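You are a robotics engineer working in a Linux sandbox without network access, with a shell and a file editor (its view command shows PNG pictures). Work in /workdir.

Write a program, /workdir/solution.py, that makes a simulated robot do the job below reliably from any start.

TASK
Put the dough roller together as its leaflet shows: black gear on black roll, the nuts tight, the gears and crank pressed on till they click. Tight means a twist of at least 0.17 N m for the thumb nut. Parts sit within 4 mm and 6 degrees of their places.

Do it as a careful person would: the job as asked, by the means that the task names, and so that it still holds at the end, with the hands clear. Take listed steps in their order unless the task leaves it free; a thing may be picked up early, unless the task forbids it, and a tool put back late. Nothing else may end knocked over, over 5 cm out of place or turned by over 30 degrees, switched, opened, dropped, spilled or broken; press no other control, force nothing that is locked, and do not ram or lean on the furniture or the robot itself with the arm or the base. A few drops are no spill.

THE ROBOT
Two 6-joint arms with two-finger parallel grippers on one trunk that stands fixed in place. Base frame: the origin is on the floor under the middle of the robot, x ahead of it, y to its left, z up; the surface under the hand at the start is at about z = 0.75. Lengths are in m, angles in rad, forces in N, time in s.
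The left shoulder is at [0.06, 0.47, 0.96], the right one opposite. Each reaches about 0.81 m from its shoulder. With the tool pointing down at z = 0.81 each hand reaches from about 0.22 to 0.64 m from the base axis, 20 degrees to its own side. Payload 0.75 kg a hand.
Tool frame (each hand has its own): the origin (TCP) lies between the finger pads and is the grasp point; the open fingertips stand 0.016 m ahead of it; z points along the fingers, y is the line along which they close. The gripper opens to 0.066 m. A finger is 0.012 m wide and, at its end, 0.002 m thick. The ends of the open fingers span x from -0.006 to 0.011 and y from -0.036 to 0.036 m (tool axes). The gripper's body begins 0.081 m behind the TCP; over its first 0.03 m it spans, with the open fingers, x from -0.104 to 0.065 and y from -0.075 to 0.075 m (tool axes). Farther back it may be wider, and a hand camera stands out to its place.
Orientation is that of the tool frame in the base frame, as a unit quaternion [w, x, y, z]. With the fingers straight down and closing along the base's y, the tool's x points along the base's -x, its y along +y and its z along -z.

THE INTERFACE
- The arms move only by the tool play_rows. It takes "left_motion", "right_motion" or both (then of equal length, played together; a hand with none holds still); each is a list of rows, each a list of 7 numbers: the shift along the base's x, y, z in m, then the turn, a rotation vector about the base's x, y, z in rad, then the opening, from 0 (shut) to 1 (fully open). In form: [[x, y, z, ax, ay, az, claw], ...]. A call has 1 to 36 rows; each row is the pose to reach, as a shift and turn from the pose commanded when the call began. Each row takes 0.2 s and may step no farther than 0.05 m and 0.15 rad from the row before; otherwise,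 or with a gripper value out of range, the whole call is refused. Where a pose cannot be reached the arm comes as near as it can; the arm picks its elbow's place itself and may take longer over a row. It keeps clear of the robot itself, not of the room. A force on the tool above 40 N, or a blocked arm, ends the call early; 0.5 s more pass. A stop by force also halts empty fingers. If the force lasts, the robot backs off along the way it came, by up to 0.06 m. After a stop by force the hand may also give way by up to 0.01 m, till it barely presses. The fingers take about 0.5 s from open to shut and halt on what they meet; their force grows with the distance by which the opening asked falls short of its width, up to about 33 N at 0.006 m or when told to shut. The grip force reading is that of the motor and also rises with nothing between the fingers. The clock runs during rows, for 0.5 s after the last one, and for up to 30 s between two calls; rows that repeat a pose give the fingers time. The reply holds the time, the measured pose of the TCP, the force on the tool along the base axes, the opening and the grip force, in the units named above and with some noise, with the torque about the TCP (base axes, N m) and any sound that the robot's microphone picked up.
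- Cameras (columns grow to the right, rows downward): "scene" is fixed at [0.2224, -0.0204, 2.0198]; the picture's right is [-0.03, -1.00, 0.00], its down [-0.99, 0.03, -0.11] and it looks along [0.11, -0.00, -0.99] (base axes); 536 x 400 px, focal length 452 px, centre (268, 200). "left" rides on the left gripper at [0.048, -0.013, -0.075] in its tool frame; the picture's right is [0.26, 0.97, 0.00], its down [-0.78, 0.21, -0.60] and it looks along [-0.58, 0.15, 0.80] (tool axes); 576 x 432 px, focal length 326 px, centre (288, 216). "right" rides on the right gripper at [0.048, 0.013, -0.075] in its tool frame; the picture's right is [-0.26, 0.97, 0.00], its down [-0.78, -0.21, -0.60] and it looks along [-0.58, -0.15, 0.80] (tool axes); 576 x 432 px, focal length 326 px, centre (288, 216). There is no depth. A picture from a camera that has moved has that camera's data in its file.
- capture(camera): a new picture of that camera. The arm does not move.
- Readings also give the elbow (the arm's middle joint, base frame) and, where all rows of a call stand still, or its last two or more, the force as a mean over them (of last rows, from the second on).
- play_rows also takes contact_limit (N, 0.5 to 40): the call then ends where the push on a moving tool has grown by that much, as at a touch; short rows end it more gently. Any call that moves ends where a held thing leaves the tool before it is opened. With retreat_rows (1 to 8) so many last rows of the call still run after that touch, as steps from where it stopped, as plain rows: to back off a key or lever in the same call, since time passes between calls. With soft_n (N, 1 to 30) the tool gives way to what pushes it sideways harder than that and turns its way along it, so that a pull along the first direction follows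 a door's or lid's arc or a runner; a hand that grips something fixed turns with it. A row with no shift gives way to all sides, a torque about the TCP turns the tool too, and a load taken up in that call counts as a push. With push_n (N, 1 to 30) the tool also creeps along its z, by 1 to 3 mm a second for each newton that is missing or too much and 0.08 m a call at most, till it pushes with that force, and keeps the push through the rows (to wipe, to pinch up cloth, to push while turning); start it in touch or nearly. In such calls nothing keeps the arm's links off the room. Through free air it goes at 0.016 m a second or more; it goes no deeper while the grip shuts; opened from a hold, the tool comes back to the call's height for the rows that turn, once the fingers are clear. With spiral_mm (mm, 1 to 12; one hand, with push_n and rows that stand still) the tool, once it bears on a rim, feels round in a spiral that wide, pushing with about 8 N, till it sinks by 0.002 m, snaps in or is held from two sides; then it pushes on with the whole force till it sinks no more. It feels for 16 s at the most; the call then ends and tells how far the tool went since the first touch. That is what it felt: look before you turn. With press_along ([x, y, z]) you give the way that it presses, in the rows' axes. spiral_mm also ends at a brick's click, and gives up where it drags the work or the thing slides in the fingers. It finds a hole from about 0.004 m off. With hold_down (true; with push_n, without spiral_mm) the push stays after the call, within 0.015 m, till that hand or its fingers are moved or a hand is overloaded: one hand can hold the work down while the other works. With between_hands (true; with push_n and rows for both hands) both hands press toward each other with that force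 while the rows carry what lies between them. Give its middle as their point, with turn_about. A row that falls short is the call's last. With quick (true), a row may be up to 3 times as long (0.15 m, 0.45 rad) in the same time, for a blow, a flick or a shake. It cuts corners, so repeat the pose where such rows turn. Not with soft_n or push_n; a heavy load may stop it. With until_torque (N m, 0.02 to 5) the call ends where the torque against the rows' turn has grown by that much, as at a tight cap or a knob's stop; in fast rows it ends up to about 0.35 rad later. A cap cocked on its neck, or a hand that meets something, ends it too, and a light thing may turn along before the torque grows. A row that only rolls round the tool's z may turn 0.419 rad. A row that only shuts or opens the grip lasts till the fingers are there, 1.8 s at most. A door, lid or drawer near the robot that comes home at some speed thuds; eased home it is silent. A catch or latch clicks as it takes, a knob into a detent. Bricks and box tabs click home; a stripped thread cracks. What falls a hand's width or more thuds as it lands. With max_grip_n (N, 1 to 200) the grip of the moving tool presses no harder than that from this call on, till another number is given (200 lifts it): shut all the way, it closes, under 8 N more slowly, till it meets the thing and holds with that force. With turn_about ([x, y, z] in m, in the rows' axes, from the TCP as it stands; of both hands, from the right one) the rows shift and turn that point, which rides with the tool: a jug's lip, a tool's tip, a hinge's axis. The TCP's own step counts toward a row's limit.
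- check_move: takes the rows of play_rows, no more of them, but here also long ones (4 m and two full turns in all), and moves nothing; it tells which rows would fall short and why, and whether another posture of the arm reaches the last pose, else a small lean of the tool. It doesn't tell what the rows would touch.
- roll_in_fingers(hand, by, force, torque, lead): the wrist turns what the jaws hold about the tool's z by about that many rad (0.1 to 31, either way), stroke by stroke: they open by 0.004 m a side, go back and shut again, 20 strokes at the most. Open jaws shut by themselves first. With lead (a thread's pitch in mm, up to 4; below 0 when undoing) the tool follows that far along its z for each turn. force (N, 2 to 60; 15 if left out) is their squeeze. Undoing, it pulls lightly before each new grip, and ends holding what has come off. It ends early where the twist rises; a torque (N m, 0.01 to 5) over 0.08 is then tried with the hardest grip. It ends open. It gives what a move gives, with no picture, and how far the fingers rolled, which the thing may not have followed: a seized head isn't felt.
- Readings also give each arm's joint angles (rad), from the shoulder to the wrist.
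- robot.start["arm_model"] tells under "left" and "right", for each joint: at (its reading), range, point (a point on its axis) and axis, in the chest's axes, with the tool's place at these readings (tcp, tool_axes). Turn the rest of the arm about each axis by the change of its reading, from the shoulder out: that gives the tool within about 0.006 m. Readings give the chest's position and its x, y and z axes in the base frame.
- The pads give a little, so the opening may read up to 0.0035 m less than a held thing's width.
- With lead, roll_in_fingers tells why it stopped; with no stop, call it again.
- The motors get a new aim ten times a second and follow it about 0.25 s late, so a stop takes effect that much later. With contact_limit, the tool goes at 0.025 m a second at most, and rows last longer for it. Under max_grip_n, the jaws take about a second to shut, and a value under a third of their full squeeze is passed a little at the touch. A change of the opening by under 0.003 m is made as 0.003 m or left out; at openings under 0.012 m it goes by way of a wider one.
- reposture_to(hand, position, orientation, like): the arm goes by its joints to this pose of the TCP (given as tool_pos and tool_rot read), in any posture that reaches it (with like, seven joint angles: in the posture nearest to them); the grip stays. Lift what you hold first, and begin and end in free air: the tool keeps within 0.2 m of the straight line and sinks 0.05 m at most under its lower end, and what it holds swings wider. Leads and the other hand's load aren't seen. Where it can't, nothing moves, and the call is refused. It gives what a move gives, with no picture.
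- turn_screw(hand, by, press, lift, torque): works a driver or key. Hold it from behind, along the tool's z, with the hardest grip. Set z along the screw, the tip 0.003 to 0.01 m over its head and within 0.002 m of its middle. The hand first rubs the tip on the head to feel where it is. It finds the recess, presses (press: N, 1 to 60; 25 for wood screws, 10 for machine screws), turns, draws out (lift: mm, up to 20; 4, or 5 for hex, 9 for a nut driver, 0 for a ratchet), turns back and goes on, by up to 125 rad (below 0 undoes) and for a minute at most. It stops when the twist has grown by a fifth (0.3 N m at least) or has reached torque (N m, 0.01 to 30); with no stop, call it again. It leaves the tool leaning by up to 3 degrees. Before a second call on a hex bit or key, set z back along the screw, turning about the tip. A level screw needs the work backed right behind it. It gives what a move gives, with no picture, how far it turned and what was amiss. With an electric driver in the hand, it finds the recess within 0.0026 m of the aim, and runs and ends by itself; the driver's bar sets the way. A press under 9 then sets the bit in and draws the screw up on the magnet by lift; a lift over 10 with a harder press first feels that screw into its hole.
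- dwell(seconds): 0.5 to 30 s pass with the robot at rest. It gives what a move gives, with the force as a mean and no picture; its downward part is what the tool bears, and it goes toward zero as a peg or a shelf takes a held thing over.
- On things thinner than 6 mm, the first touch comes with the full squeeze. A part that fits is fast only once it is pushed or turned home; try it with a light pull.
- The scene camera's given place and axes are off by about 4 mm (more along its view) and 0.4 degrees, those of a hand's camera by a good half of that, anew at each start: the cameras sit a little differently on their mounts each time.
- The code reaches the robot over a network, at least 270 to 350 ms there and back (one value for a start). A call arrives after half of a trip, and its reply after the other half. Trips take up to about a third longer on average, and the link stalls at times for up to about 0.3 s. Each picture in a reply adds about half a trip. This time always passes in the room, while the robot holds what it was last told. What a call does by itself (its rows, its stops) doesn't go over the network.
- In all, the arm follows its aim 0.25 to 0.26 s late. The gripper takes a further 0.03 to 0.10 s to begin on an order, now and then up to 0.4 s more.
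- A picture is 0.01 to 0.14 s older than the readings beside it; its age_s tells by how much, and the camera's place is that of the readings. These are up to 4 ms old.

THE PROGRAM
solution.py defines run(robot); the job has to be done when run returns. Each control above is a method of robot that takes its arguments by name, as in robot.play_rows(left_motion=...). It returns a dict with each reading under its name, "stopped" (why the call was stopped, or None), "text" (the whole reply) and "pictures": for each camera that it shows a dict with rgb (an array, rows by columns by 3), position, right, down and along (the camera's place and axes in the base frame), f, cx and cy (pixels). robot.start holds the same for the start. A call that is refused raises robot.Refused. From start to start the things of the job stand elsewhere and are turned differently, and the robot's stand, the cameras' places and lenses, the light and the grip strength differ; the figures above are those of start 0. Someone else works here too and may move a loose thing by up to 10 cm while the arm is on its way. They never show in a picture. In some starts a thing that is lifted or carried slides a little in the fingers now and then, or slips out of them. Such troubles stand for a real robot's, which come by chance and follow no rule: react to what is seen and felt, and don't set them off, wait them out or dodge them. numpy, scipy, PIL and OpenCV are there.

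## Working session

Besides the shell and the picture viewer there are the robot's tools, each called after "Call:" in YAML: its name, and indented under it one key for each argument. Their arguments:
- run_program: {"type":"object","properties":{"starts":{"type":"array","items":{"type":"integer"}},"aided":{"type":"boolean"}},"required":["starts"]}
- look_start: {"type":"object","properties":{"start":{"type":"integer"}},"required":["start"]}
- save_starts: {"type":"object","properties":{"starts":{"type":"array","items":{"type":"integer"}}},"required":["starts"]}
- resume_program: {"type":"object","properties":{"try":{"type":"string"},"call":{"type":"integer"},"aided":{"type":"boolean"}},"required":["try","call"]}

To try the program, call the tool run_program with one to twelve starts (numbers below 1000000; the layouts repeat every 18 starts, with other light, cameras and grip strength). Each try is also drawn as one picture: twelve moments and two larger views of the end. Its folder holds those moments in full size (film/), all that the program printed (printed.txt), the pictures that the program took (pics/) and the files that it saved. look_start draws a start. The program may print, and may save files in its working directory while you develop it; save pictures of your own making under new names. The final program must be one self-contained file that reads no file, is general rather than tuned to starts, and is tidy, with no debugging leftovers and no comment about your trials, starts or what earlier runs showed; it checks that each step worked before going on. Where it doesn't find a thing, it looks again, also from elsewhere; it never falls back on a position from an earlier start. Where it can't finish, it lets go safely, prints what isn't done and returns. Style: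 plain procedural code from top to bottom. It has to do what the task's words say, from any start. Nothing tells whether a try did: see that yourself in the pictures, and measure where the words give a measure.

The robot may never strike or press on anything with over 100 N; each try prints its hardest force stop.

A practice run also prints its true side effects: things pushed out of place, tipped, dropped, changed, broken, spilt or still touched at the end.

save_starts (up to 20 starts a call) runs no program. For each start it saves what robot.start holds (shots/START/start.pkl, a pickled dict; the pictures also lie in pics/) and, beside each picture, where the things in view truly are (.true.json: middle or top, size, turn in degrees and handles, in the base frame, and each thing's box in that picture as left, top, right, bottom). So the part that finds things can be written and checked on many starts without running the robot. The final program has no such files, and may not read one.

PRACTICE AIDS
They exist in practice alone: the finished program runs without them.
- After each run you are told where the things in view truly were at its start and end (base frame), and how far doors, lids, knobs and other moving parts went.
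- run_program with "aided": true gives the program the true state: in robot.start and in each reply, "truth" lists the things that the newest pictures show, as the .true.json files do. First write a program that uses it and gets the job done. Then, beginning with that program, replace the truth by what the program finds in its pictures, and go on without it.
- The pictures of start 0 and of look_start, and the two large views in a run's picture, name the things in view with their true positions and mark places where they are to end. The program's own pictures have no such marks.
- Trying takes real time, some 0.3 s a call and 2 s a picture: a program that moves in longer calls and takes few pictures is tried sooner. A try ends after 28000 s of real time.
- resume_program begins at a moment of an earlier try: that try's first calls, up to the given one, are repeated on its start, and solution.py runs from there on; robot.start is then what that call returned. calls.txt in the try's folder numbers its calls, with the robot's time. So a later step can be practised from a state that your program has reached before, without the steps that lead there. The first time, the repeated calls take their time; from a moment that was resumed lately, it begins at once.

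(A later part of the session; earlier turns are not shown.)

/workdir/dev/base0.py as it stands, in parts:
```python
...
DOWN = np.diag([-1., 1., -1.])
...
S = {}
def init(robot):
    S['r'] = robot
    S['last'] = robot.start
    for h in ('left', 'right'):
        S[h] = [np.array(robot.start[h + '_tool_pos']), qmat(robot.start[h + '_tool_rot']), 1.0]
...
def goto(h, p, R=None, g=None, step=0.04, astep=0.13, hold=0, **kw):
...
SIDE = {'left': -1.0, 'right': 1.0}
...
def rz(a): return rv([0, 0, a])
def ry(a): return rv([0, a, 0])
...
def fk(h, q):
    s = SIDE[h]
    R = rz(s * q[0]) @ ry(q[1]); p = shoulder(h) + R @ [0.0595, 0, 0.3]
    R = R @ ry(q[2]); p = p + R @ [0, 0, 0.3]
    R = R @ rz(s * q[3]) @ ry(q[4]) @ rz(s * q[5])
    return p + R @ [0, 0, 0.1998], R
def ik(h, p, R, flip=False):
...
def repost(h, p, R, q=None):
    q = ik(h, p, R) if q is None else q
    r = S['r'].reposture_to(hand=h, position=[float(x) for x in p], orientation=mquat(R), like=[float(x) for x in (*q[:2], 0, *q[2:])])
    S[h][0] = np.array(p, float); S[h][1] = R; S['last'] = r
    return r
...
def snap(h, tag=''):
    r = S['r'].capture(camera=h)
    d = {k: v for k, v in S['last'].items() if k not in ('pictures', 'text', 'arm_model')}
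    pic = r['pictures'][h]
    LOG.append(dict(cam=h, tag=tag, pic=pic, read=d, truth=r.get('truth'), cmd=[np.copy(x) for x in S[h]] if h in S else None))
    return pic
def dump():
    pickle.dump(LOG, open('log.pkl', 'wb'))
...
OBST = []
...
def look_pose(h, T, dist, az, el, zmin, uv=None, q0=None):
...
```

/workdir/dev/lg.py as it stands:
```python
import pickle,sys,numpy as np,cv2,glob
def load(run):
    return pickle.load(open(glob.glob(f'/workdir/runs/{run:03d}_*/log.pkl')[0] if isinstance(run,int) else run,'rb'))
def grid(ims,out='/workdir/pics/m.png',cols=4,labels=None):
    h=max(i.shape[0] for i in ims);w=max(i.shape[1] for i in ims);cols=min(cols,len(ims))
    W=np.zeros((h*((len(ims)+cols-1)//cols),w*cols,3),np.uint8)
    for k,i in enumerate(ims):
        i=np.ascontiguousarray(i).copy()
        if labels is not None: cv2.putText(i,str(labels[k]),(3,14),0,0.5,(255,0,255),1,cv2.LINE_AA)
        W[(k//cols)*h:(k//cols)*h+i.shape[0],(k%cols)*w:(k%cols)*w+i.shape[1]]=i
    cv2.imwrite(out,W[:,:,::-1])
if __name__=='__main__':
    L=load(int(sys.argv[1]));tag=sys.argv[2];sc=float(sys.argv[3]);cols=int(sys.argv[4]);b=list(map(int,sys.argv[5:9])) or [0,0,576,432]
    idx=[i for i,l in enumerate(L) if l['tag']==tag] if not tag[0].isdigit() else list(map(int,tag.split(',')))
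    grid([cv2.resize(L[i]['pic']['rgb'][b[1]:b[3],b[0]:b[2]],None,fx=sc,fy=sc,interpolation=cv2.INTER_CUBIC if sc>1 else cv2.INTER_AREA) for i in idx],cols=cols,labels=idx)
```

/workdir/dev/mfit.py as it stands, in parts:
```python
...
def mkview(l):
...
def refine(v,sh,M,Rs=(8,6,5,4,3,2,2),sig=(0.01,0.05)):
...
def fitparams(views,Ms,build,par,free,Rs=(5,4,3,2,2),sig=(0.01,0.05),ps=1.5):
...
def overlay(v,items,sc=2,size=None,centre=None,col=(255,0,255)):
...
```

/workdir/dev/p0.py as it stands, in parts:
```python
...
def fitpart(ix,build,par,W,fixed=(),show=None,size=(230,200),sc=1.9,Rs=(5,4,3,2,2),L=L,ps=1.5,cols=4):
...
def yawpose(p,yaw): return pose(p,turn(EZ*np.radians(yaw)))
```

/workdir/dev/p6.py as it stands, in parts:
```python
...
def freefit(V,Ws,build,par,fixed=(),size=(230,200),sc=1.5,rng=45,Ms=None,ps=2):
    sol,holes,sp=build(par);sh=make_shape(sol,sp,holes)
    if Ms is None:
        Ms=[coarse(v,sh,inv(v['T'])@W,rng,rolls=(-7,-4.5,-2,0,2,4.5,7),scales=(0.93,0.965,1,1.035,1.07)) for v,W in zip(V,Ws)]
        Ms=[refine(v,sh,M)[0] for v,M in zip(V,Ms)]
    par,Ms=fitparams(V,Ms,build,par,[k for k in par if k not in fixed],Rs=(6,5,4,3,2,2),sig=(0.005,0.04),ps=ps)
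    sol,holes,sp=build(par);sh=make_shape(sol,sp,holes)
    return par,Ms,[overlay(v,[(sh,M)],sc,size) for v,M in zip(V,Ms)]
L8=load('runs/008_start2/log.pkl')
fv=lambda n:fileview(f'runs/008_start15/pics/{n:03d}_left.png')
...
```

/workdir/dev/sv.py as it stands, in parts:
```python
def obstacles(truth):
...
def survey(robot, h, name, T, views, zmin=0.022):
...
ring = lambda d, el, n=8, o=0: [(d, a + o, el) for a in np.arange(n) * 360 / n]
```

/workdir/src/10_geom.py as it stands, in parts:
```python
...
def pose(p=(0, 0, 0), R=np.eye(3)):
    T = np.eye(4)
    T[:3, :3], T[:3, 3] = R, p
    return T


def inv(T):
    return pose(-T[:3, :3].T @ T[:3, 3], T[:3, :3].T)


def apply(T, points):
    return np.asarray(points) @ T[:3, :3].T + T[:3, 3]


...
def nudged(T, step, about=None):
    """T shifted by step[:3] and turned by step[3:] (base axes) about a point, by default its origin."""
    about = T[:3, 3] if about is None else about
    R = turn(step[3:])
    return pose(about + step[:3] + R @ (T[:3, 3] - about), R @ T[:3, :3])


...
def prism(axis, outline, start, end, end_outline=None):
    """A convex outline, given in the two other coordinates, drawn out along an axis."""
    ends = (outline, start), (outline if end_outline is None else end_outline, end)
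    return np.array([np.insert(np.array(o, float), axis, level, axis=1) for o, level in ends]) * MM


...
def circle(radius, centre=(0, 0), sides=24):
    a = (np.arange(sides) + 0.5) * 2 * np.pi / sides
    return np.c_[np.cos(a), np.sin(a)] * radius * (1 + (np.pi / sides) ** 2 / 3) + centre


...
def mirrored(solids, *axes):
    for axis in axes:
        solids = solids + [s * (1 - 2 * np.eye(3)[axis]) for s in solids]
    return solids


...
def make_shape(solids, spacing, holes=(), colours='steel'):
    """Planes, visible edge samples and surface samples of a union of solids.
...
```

View /workdir/pics/m.png

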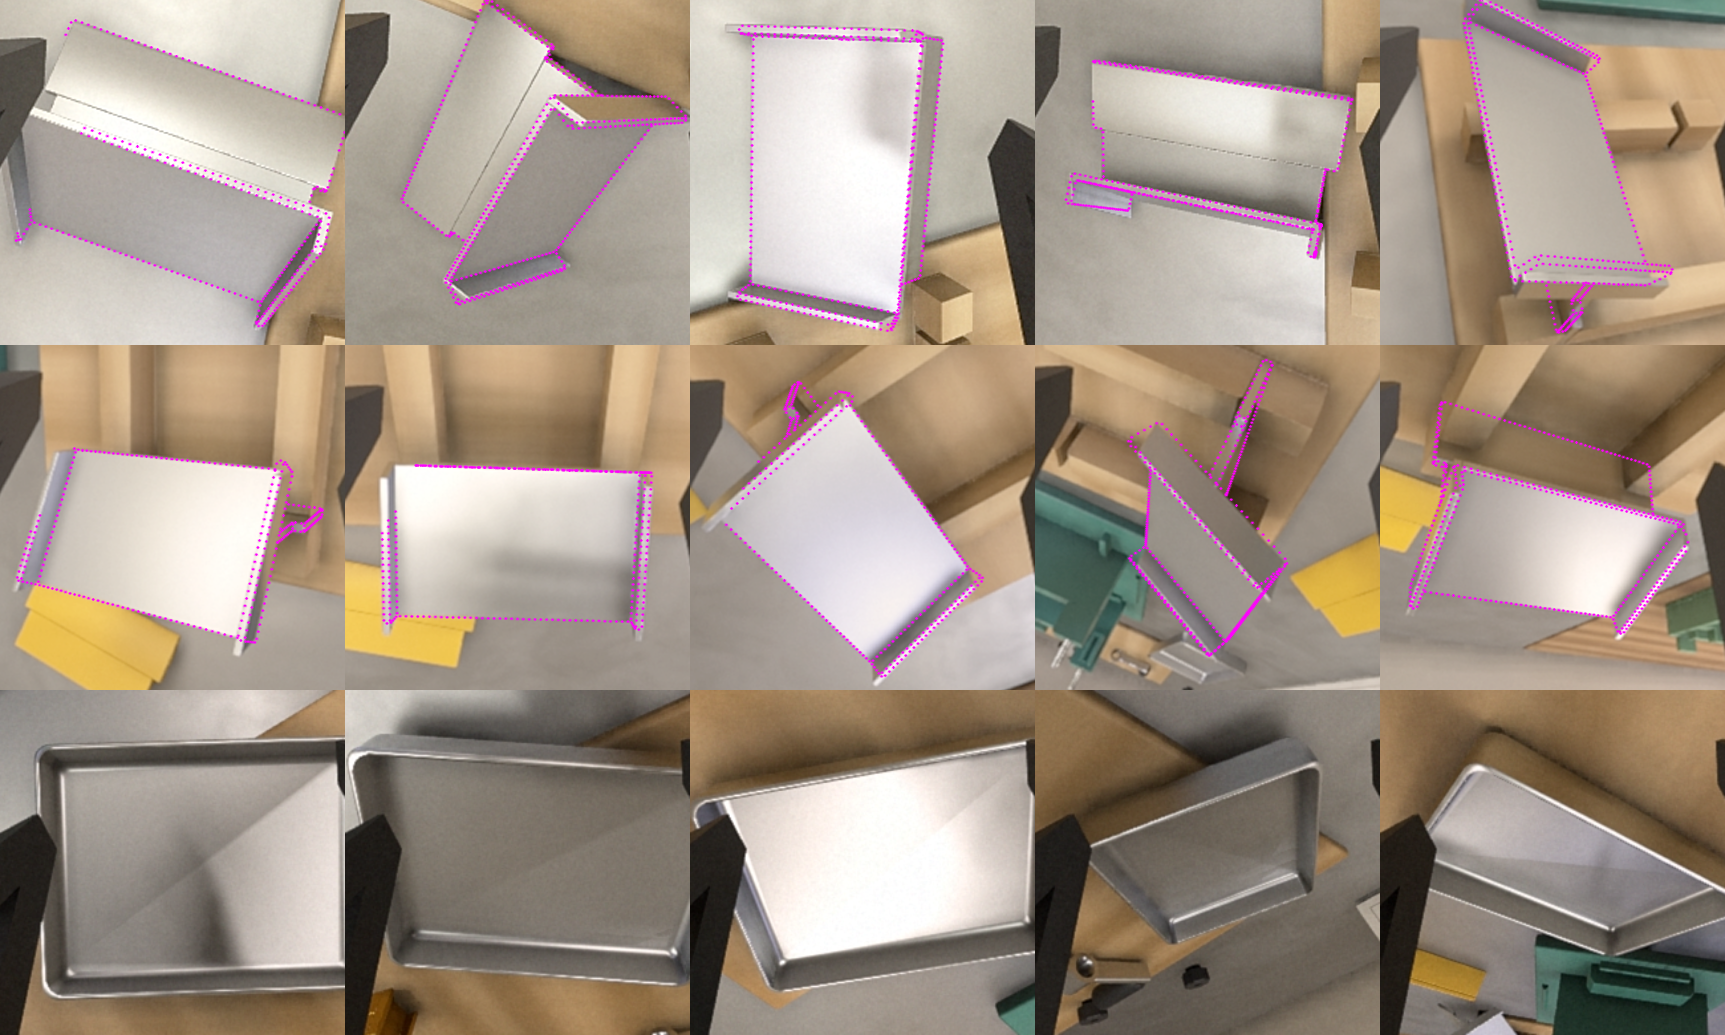

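```bash
cd /workdir && cat > dev/p8.py <<'E'
__name__='x'
exec(open('/workdir/dev/p6.py').read())
def bchute(p):
    g=type('P',(),p)
    sl=lambda x0,x1,h:prism(0,[(g.ay,g.az),(g.by,g.bz),(g.by,g.bz+h),(g.ay,g.az+h)],x0,x1)
    return [box(-55,55,-g.t,g.t,0,g.h1),box(-g.w,g.w,-g.t2,g.t2,g.h1,g.h),sl(-g.w2+g.rt,g.w2-g.rt,g.pt)]+mirrored([sl(g.w2-g.rt,g.w2,g.rh)],0),[],2.5
V=[fv(n) for n in (52,62,57,67)]+[mkview(L8[i]) for i in range(5,11)]
Ms=pickle.load(open('dev/p7.pkl','rb'))
par=dict(t=1.8,h1=28.7,w=50,t2=1.8,h=58,w2=52.5,ay=-24.5,az=42.5,by=31.5,bz=72.5,pt=3,rt=2.5,rh=14.5)
def it(V,Ms,b,par,fixed,n=3,j0=6):
  for k in range(n):
    sol,holes,sp=b(par);sh=make_shape(sol,sp,holes)
    Ms=[max([refine(v,sh,nudged(M,np.random.randn(6)*np.r_[[0.001,0.001,0.003],[0.03]*3]*(j>0),apply(M,sh['middle'])),(6,4,3,2,2)) for j in range(j0)],key=lambda r:r[1])[0] for v,M in zip(V,Ms)]
    par,Ms=fitparams(V,Ms,b,par,[k for k in par if k not in fixed],Rs=(3,2,2),sig=(0.005,0.04),ps=2)
  sol,holes,sp=b(par);return par,Ms,make_shape(sol,sp,holes)
par,Ms,sh=it(V,Ms,bchute,par,('h','pt','rt','t','t2'))
ims=[overlay(v,[(sh,M)],1.5,(230,230)) for v,M in zip(V,Ms)];ims=[ims[i] for i in (0,1,5,8)]
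def btray(p):
    g=type('P',(),p);c=g.c
    w=mirrored([box(g.x-g.t,g.x,-g.y+c,g.y-c,0,18)],0)+mirrored([box(-g.x+c,g.x-c,g.y-g.t,g.y,0,18)],1)+mirrored([prism(2,[(g.x,g.y-c),(g.x-c,g.y),(g.x-c,g.y-g.t),(g.x-g.t,g.y-c)],0,18)],0,1)
    return w+[prism(2,[(sx*a,sy*b) for sx,sy,a,b in [(1,1,g.x-g.t,g.y-c),(1,1,g.x-c,g.y-g.t),(-1,1,g.x-c,g.y-g.t),(-1,1,g.x-g.t,g.y-c),(-1,-1,g.x-g.t,g.y-c),(-1,-1,g.x-c,g.y-g.t),(1,-1,g.x-c,g.y-g.t),(1,-1,g.x-g.t,g.y-c)]],0,g.f)],[],2.5
par,V,Ms,i2=fitpart(range(74,83),btray,dict(x=47,y=62,t=1.5,c=3,f=1.5),yawpose([0.514,-0.195,0.758],61),show=[0,4,7],size=(300,300),sc=1.15);ims+=i2
def bcover(p):
    g=type('P',(),p)
    return mirrored([box(-g.x,g.x,g.y-g.t,g.y,0,g.h)],1)+[box(-g.x,g.x,-g.y+g.t,g.y-g.t,g.h-g.t,g.h),box(g.x-g.t,g.x,-g.y+g.t,g.s0,0,g.h-g.t),box(g.x-g.t,g.x,g.s1,g.y-g.t,0,g.h-g.t),box(g.x-g.t,g.x,g.s0,g.s1,g.sh,g.h-g.t),box(g.tx0,g.tx,g.ty0,g.ty,g.h,g.th)],[],2.5
V=[mkview(L8[i]) for i in range(17,22)]
par=dict(x=15.75,y=39,t=2.5,h=97,s0=-23.2,s1=-8.1,sh=79,tx0=-10,tx=10,ty0=-6,ty=6,th=112.5)
par,Ms,i2=freefit(V,[yawpose([0.293,-0.457,0.758],155)]*5,bcover,par,fixed=('y','t'),size=(230,230));ims+=i2
grid(ims,cols=4)
E
python3 dev/p8.py
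```

```text
h1=28.87(0.38) w=50.34(0.22) w2=52.58(0.16) ay=-24.99(0.26) az=42.64(0.28) by=31.32(0.42) bz=72.37(0.26) rh=14.26(0.17)
h1=28.82(0.39) w=50.36(0.20) w2=52.63(0.16) ay=-25.05(0.25) az=42.75(0.27) by=31.36(0.41) bz=72.22(0.26) rh=14.18(0.16)
h1=28.74(0.39) w=50.23(0.21) w2=52.76(0.17) ay=-25.30(0.26) az=42.78(0.31) by=31.27(0.43) bz=72.08(0.26) rh=14.20(0.17)
x=46.91(0.09) y=61.84(0.12) t=1.36(0.06) c=3.24(0.14) f=1.44(0.15)
[ 513.31 -193.83  755.49] [ 0.25  0.07 61.43]
x=15.70(0.08) h=95.49(0.68) s0=-23.43(0.24) s1=-8.38(0.23) sh=79.85(0.95) tx0=-8.66(0.24) tx=10.99(0.29) ty0=-5.94(0.25) ty=5.15(0.25) th=113.45(0.75)
```

View /workdir/pics/m.png

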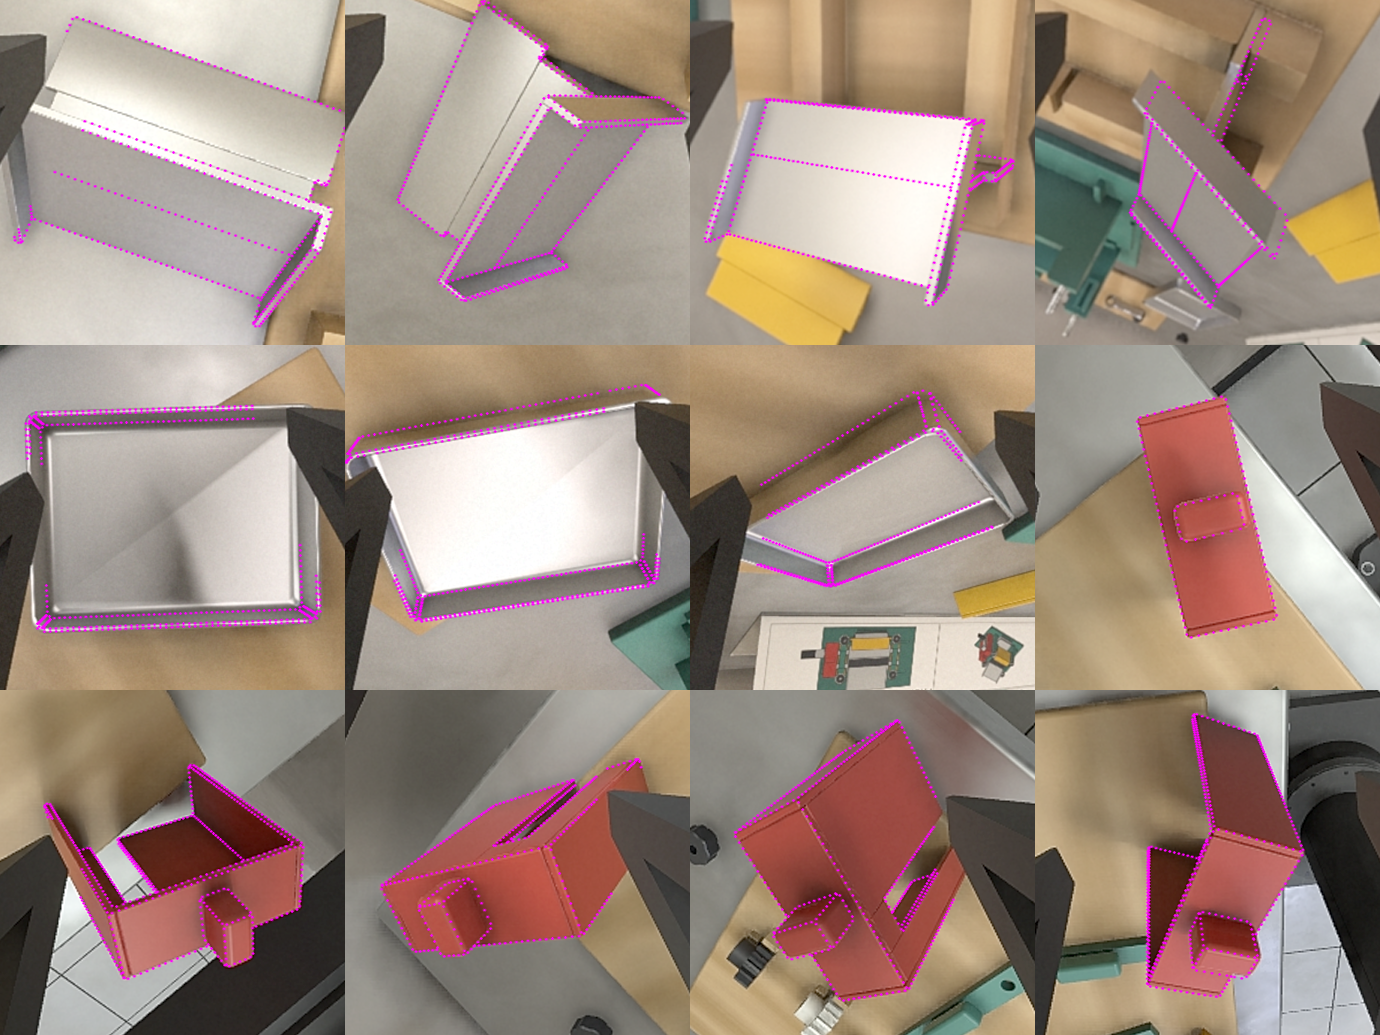

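```bash
cd /workdir
cat > dev/e1.py <<'E'
REC = []
def rec(h, tag):
    REC.append(dict(tag=tag, h=h, cmd=[np.copy(x) for x in S[h]], read={k: v for k, v in S['last'].items() if k not in ('pictures', 'arm_model', 'truth')}))
def run(robot):
    init(robot)
    tr = robot.start['truth']
    obstacles(tr)
    get = lambda n: [t for t in tr if t['name'] == n]
    try:
        repost('right', [0.25, -0.5, 1.1], DOWN)
        repost('left', [0.25, 0.5, 1.1], DOWN)
        snap('scene')
        for h, P, R in (('left', [0.42, 0.1, 0.95], DOWN), ('left', [0.35, 0.45, 0.93], rz(1.0) @ DOWN), ('right', [0.62, -0.25, 0.95], rz(0.3) @ ry(-0.8) @ DOWN), ('right', [0.4, -0.12, 0.95], rz(-0.5) @ DOWN)):
            repost(h, P, R); rec(h, 'repost')
            q0 = ik(h, P, R)
            for k in range(1, 61):
                ph = k / np.array([20, 30, 24, 15, 20, 12])
                dq = np.array([0.04, 0.04, 0.04, 0.1, 0.1, 0.1]) * (2 / np.pi) * np.arcsin(np.sin(2 * np.pi * ph))
                p, Rk = fk(h, q0 + dq)
                goto(h, p, Rk); rec(h, 'sweep')
                if k % 20 == 5:
                    S['last'] = robot.dwell(seconds=3); rec(h, 'dwell')
            if P[1] in (0.45, -0.12): repost(h, [0.25, -0.5 * SIDE[h], 1.1], DOWN)
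        nuts = [t for t in get('thumb nut') if t['tilt'] > 80]
        for t in nuts[:1]:
            survey(robot, 'right', 'nut', np.array(t['centre']), [(0.12, 180, 89)] + ring(0.12, 55, 4), 0.03)
        repost('right', [0.25, -0.5, 1.1], DOWN)
        OBST.clear()
        P = np.array([0.36, 0.08, 0.98])
        for g, yaw in ((1.0, 0), (1.0, 90), (1.0, -90), (0.0, 0), (0.0, 90)):
            R = rz(np.radians(yaw)) @ DOWN
            repost('right', [0.25, -0.4, 1.05], DOWN)
            repost('left', P, R); goto('left', P, R, g, hold=3)
            for az, el, d in ((-90, 0, 0.25), (-120, -15, 0.25), (-90, -10, 0.16))[:3 if g else 1]:
                b = look_pose('right', P + [0, 0, 0.06 if d > 0.2 else 0.02], d, np.radians(az), np.radians(el), 0.09)
                if b is None: continue
                try: repost('right', b[1], b[2], b[3])
                except robot.Refused as e: print(e); continue
                S['last'] = robot.dwell(seconds=1); snap('right', 'grip')
        repost('right', [0.25, -0.5, 1.1], DOWN)
        for h in ('left', 'right'):
            repost(h, [0.4, -0.2 * SIDE[h], 1.0], DOWN)
            for g in (0.0, 0.25, 0.5, 0.75, 1.0):
                goto(h, S[h][0], None, g, hold=3); snap(h, 'own')
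    finally:
        dump(); pickle.dump(REC, open('rec.pkl', 'wb'))
E
cat dev/base0.py dev/sv.py dev/e1.py > solution.py; grep -n "nut" truth.txt | grep " 90 "
```

```text
65:   thumb nut [0.505, -0.115, 0.762] [0.025, 0.025, 0.017] -11.0 90 [0.745, 0.778] {}
67:   thumb nut [0.679, -0.481, 0.762] [0.025, 0.025, 0.017] 4.0 90 [0.745, 0.778] {}
186:   thumb nut [0.684, -0.436, 0.762] [0.025, 0.025, 0.017] 83.0 90 [0.745, 0.778] {}
```

Call:
run_program:
  starts: [3]
  aided: true

```text
start 3: the program ran to its end; ended at 436 s after 341 calls; force stops 0; side effects: none; picture: runs/009_start3/film.png
truly, at the start (base frame, m): roller frame middle [0.525, 0.04, 0.807], turned -90.0 degrees; flour catcher middle [0.627, -0.169, 0.767], turned -67.0 degrees; finger guard middle [0.526, 0.197, 0.762], turned -169.0 degrees; feed chute middle [0.386, 0.169, 0.781], turned -13.0 degrees; bearing block middle [0.369, -0.018, 0.763], turned 92.0 degrees; clamp bar middle [0.385, -0.156, 0.768], turned 78.0 degrees; bearing block middle [0.693, -0.333, 0.769], turned -24.0 degrees; clamp bar middle [0.442, -0.326, 0.768], turned -87.0 degrees; drive roll middle [0.368, 0.317, 0.779], turned 180.0 degrees; idler roll middle [0.43, 0.33, 0.779], turned 180.0 degrees; gear cover middle [0.589, -0.437, 0.814], turned 172.0 degrees; thumb nut middle [0.353, -0.08, 0.758], turned -33.0 degrees; thumb nut middle [0.545, -0.284, 0.766], turned 141.0 degrees; thumb nut middle [0.505, -0.115, 0.762], turned -11.0 degrees; thumb nut middle [0.679, -0.481, 0.762], turned 4.0 degrees; white roll gear middle [0.515, -0.382, 0.775], turned -177.0 degrees
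truly, at the end (base frame, m): roller frame middle [0.525, 0.04, 0.807], turned -90.0 degrees; flour catcher middle [0.627, -0.169, 0.767], turned -67.0 degrees; finger guard middle [0.526, 0.197, 0.762], turned -169.0 degrees; feed chute middle [0.386, 0.169, 0.781], turned -13.0 degrees; bearing block middle [0.369, -0.018, 0.763], turned 92.0 degrees; clamp bar middle [0.385, -0.156, 0.768], turned 78.0 degrees; bearing block middle [0.693, -0.333, 0.769], turned -24.0 degrees; clamp bar middle [0.442, -0.326, 0.768], turned -87.0 degrees; drive roll middle [0.368, 0.317, 0.779], turned 180.0 degrees; idler roll middle [0.43, 0.33, 0.779], turned 180.0 degrees; gear cover middle [0.589, -0.437, 0.814], turned 172.0 degrees; thumb nut middle [0.545, -0.284, 0.766], turned 141.0 degrees; thumb nut middle [0.505, -0.115, 0.762], turned -11.0 degrees; thumb nut middle [0.679, -0.481, 0.762], turned 4.0 degrees; white roll gear middle [0.515, -0.382, 0.775], turned -177.0 degrees; black roll gear middle [0.518, -0.442, 0.775], turned -177.0 degrees
```

```bash
cd /workdir && python3 - <<'E'
import sys,glob; sys.path.insert(0,'dev')
from lg import *
L=load(9)
print([(i,l['tag']) for i,l in enumerate(L)])
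ix=[i for i,l in enumerate(L) if l['tag']=='grip']
grid([(255*(L[i]['pic']['rgb'][:,60:516]/255.)**0.55).astype(np.uint8) for i in ix],cols=4,labels=ix)
ix=[i for i,l in enumerate(L) if l['tag']=='nut']
grid([cv2.resize((255*(L[i]['pic']['rgb'][160:280,240:360]/255.)**0.55).astype(np.uint8),None,fx=2.5,fy=2.5,interpolation=cv2.INTER_CUBIC) for i in ix],'pics/a.png',cols=5,labels=ix)
E
```

```text
[(0, ''), (1, 'nut'), (2, 'nut'), (3, 'grip'), (4, 'grip'), (5, 'grip'), (6, 'grip'), (7, 'grip'), (8, 'grip'), (9, 'grip'), (10, 'grip'), (11, 'grip'), (12, 'grip'), (13, 'grip'), (14, 'own'), (15, 'own'), (16, 'own'), (17, 'own'), (18, 'own'), (19, 'own'), (20, 'own'), (21, 'own'), (22, 'own'), (23, 'own')]
```

View /workdir/pics/m.png

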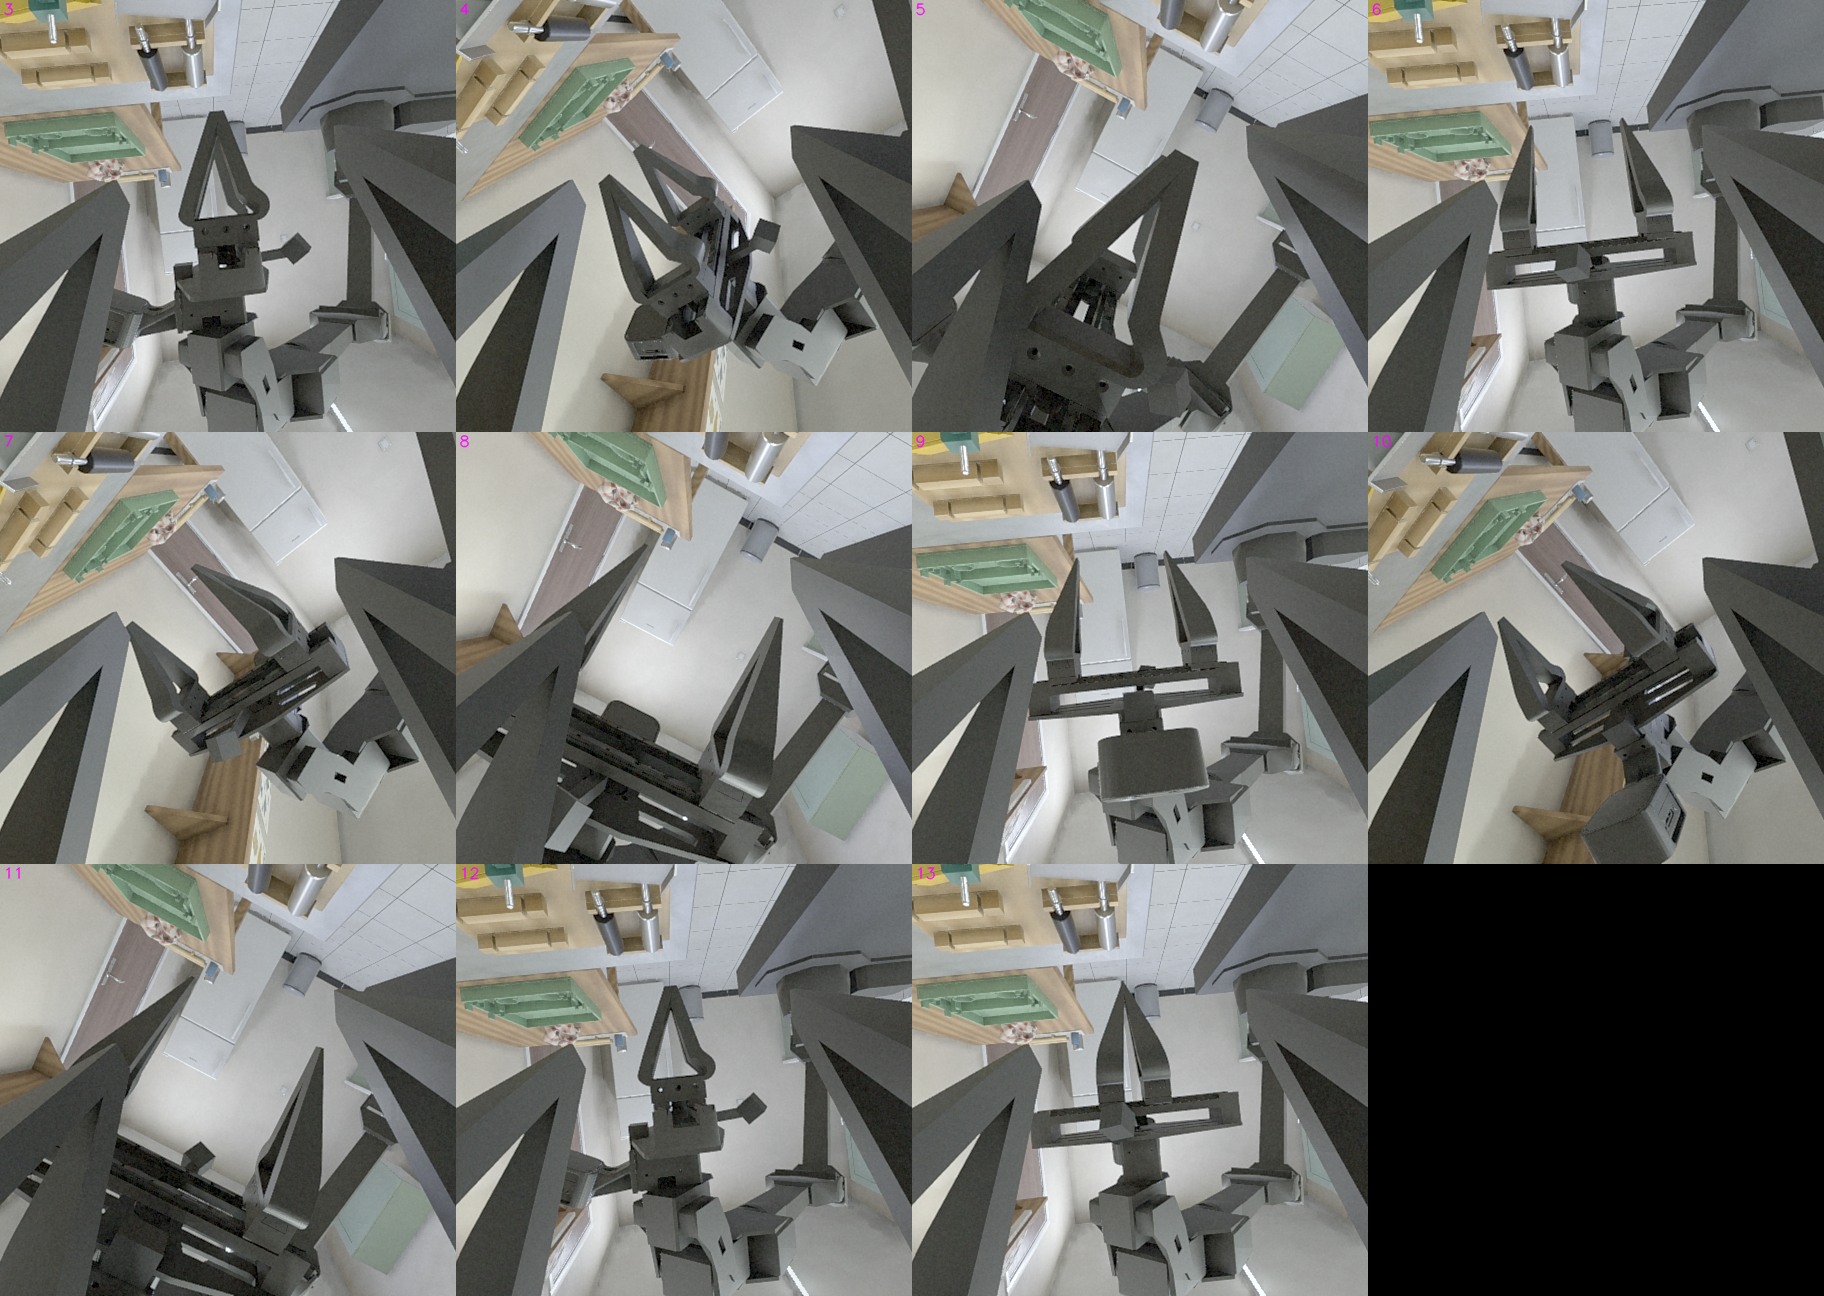

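View /workdir/pics/a.png

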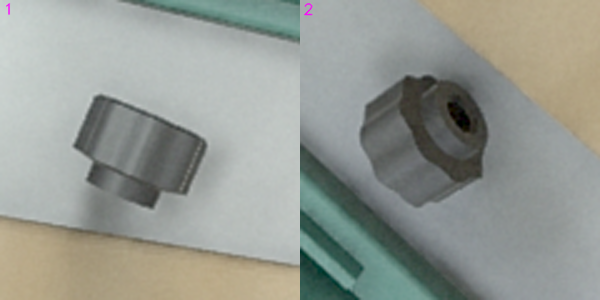

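```bash
cd /workdir && cat > dev/g1.py <<'E'
exec(open('/workdir/dev/mfit.py').read());exec(open('/workdir/dev/kin.py').read())
L=load(9)
def tool(l,h):
    q=l['read'][h+'_tool_rot'];return pose(l['read'][h+'_tool_pos'],Rotation.from_quat([*q[1:],q[0]]).as_matrix())
if __name__=='__main__':
    for i in range(14,24):
        v=mkview(L[i]);h=v['cam'];M=inv(tool(L[i],h))@v['T'];print(h,L[i]['read'][h+'_gripper_width'],M[:3,3]*1000,M[:3,:3].ravel()*100)
    grid([(255*(L[i]['pic']['rgb']/255.)**0.5).astype(np.uint8) for i in (14,16,18,19,21,23)],cols=3)
E
python3 dev/g1.py
```

```text
left 0.0 [ 47.9  -12.8  -74.39] [ 25.64 -77.54 -57.71  96.66  20.61  15.25   0.07 -59.69  80.23]
left 0.016 [ 47.8  -12.95 -74.47] [ 25.67 -77.55 -57.69  96.65  20.55  15.38  -0.07 -59.7   80.22]
left 0.033 [ 48.1  -13.   -74.59] [ 25.63 -77.46 -57.82  96.66  20.56  15.29   0.04 -59.81  80.14]
left 0.049 [ 48.05 -13.05 -74.56] [ 25.63 -77.54 -57.71  96.66  20.51  15.37  -0.09 -59.72  80.21]
left 0.066 [ 47.96 -13.05 -74.66] [ 25.65 -77.55 -57.69  96.65  20.55  15.35  -0.04 -59.7   80.23]
right 0.0 [ 47.07  12.99 -74.65] [-25.49 -77.57 -57.74  96.7  -20.4  -15.28   0.07 -59.72  80.21]
right 0.016 [ 47.07  12.89 -74.65] [-25.48 -77.57 -57.74  96.7  -20.41 -15.25   0.04 -59.72  80.21]
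right 0.033 [ 47.05  12.99 -74.65] [-25.66 -77.54 -57.7   96.65 -20.56 -15.35   0.04 -59.71  80.22]
right 0.049 [ 46.94  13.29 -74.55] [-25.65 -77.54 -57.7   96.66 -20.56 -15.34   0.03 -59.7   80.22]
right 0.066 [ 46.84  13.39 -74.55] [-25.64 -77.54 -57.71  96.66 -20.56 -15.33   0.02 -59.71  80.22]
```

View /workdir/pics/m.png

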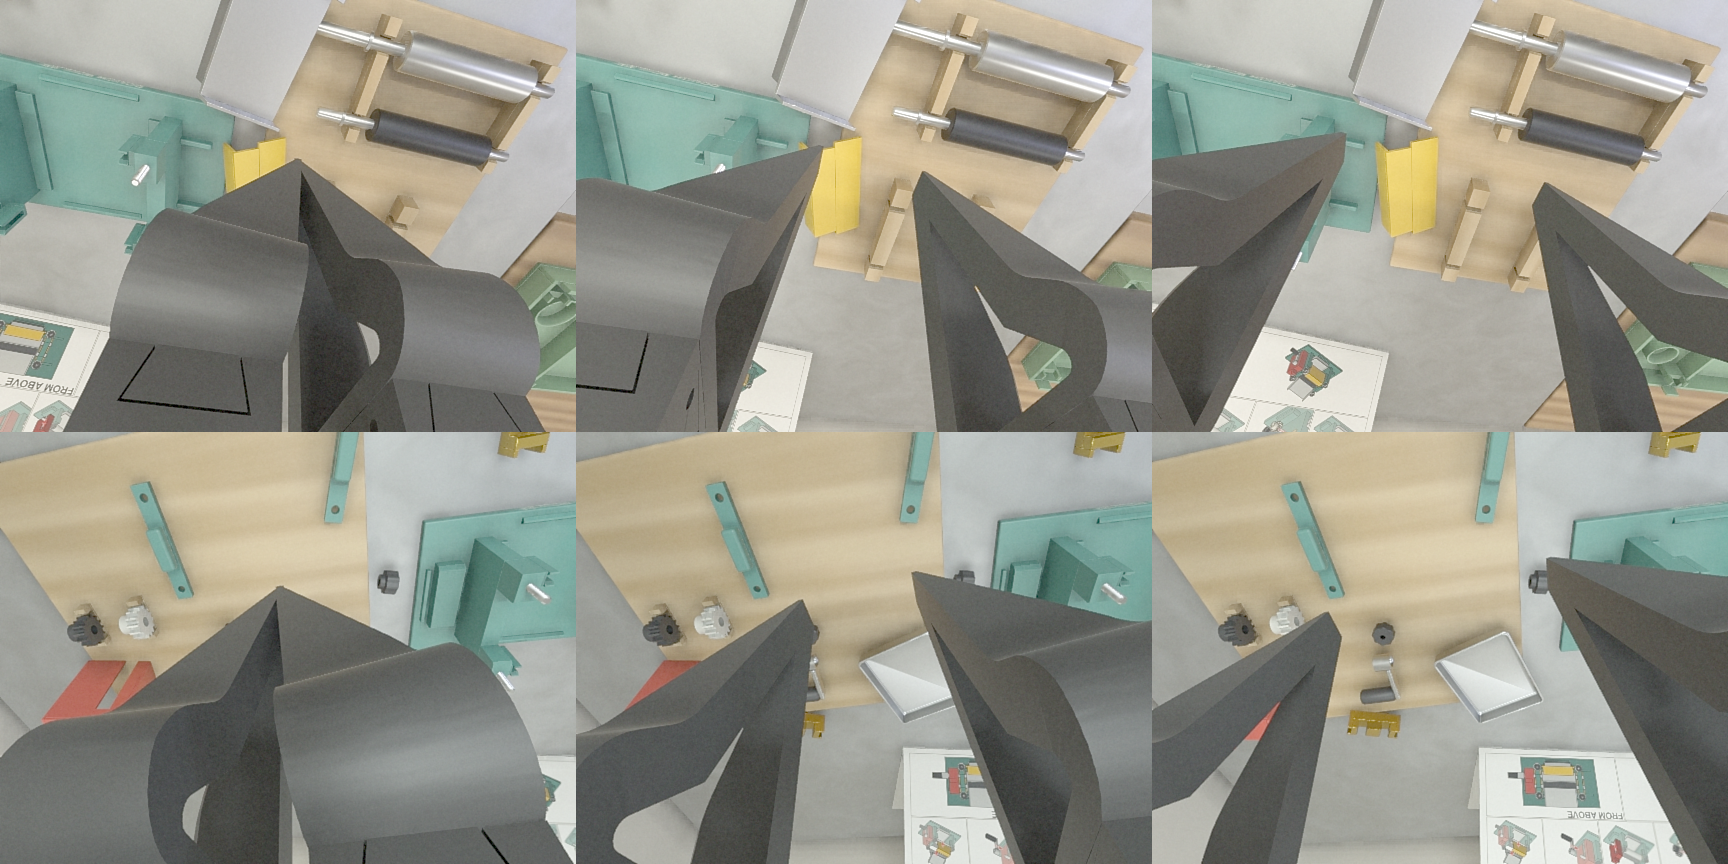

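```bash
cd /workdir && cat > dev/plot.py <<'E'
import numpy as np,cv2
COL=[(200,0,0),(0,140,0),(0,0,220),(200,120,0),(160,0,160),(0,150,150)]
def plot(series,title='',size=(300,220),lines=True):
    im=np.full((size[1],size[0],3),255,np.uint8)
    X=np.concatenate([s[0] for s in series]);Y=np.concatenate([s[1] for s in series])
    x0,x1,y0,y1=X.min(),X.max()+1e-12,Y.min(),Y.max()+1e-12
    f=lambda x,y:(int(8+(x-x0)/(x1-x0)*(size[0]-16)),int(size[1]-18-(y-y0)/(y1-y0)*(size[1]-36)))
    if y0<0<y1: cv2.line(im,f(x0,0),f(x1,0),(200,200,200))
    for k,(x,y) in enumerate(series):
        P=[f(a,b) for a,b in zip(x,y)]
        if lines: cv2.polylines(im,[np.array(P)],False,COL[k%6],1,cv2.LINE_AA)
        for p in P: cv2.circle(im,p,1,COL[k%6],-1)
    cv2.putText(im,f'{title} y[{y0:.3g},{y1:.3g}]',(2,12),0,0.42,(0,0,0),1,cv2.LINE_AA);cv2.putText(im,f'x[{x0:.3g},{x1:.3g}]',(2,size[1]-3),0,0.42,(0,0,0),1,cv2.LINE_AA)
    return im
E
cat > dev/j1.py <<'E'
import sys;sys.path.insert(0,'dev')
from base0 import *
from lg import grid
from plot import plot
np.set_printoptions(precision=1,suppress=True,linewidth=170)
REC=pickle.load(open('runs/009_start3/rec.pkl','rb'))
segs=[];
for r in REC:
    if r['tag']=='repost': segs.append([])
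    segs[-1].append(r)
ims=[]
for s in segs:
    h=s[0]['h'];qc=np.array([ik(h,r['cmd'][0],r['cmd'][1]) for r in s]);q=np.array([r['read'][h+'_joint angles'] for r in s])[:,[0,1,3,4,5,6]]
    print(h,qc[0]*57.3)
    for i,r in enumerate(s):
        if r['tag']=='dwell': print('  creep mrad',(q[i]-q[i-1])*1000,(np.array(r['read'][h+'_tool_pos'])-s[i-1]['read'][h+'_tool_pos'])*1000,r['read'][h+'_contact_force'],r['read'][h+'_mean force'])
    for j in range(6): ims.append(plot([((qc[:,j]-qc[0,j])*1000,(q[:,j]-qc[:,j])*1000)],f'j{j+1}'))
grid(ims,cols=6)
print(REC[5]['read']['text'])
E
python3 dev/j1.py
```

```text
left [45.8 34.1 60.8 -0.  85.1 45.8]
  creep mrad [ 2.  0.  0. -2.  4.  0.] [-1.   0.  -0.2] [-1.5, 2.1, 0.6] [-1.36, 1.56, 0.04]
  creep mrad [ 0. -2.  4.  0.  0.  2.] [-0.5  0.8 -0.2] [2.3, -2.5, 0.2] [2.95, -3.12, 0.19]
  creep mrad [ 0. -2.  0.  0.  4.  0.] [-1.2 -0.1  1.1] [1.4, -1.8, -1.3] [1.64, -1.74, -0.93]
left [  3.9  -6.9 123.7  -0.   63.2  61.2]
  creep mrad [ 0.  2.  2. -2.  3. -6.] [-1.5  0.4 -0.9] [-0.3, -0.2, 1.1] [-0.12, -0.08, 0.86]
  creep mrad [0. 0. 5. 0. 2. 0.] [-1.2  0.1 -0.9] [1.1, -0.7, 0.5] [1.69, 0.03, 0.16]
  creep mrad [ 1. -1.  2.  0.  1. -2.] [-1.  -0.7 -0.5] [2.7, 0.1, -1.0] [3.34, -0.13, -0.64]
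right [ 22.8  25.4  87.4 -10.8  21.8  14. ]
  creep mrad [ 1.  0.  2. -2.  0.  0.] [-0.9  0.3 -1.6] [0.3, -0.6, 0.6] [0.02, -0.27, 1.13]
  creep mrad [  6.  -2.   4. -18.   2.  15.] [-0.9  0.5 -0.6] [3.5, 0.2, -0.8] [3.33, 1.27, -0.77]
  creep mrad [ 2. -2.  1.  2.  2. -1.] [-0.8  0.1  0.2] [4.6, 1.2, -1.1] [4.08, 1.84, -1.45]
right [45.8 27.6 71.6  0.  80.7 74.5]
  creep mrad [ 2.  2.  5. -2.  0. -1.] [-1.7 -0.4 -1.5] [0.3, -0.6, 1.0] [0.42, 0.2, 0.91]
  creep mrad [ 2. -2.  3. -2.  0.  5.] [-1.1 -0.2 -0.1] [2.9, 2.2, 0.7] [2.69, 2.73, 0.31]
  creep mrad [ 0. -2.  1.  2.  2.  0.] [-0.6  0.   0.8] [1.2, 1.7, -0.2] [2.09, 2.27, -0.81]
clock: 11.8
left_tool_pos: [0.3773, 0.0986, 0.9248]
left_tool_rot: [-0.081, -0.002, 0.996, 0.039]
left_contact_force: [-1.7, 2.2, 0.7]
left_torque: [-0.09, -0.03, 0.02]
left_gripper_width: 0.066
left_grasp_force: 0.0
left_joint angles: [0.836, 0.63, 0.0, 1.094, 0.07, 1.583, 0.834]
left_elbow: [0.211, 0.303, 1.1671]
right_tool_pos: [0.252, -0.5001, 1.0955]
right_tool_rot: [-0.008, 0.002, 1.0, 0.001]
right_contact_force: [1.5, 0.3, 0.8]
right_torque: [0.0, -0.09, 0.03]
right_gripper_width: 0.066
right_grasp_force: 0.0
right_joint angles: [-0.154, -0.525, 0.0, 1.943, 0.0, 1.742, -0.152]
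right_elbow: [-0.038, -0.4552, 1.2489]
left joints allow a turn about the tool's z of: [3.84, -2.094]
chest position: [-0.0, 0.0001, 0.9599]
chest axes: [[1.0, 0.0, 0.0], [0.0, 1.0, 0.0], [0.0, 0.0, 1.0]]
```

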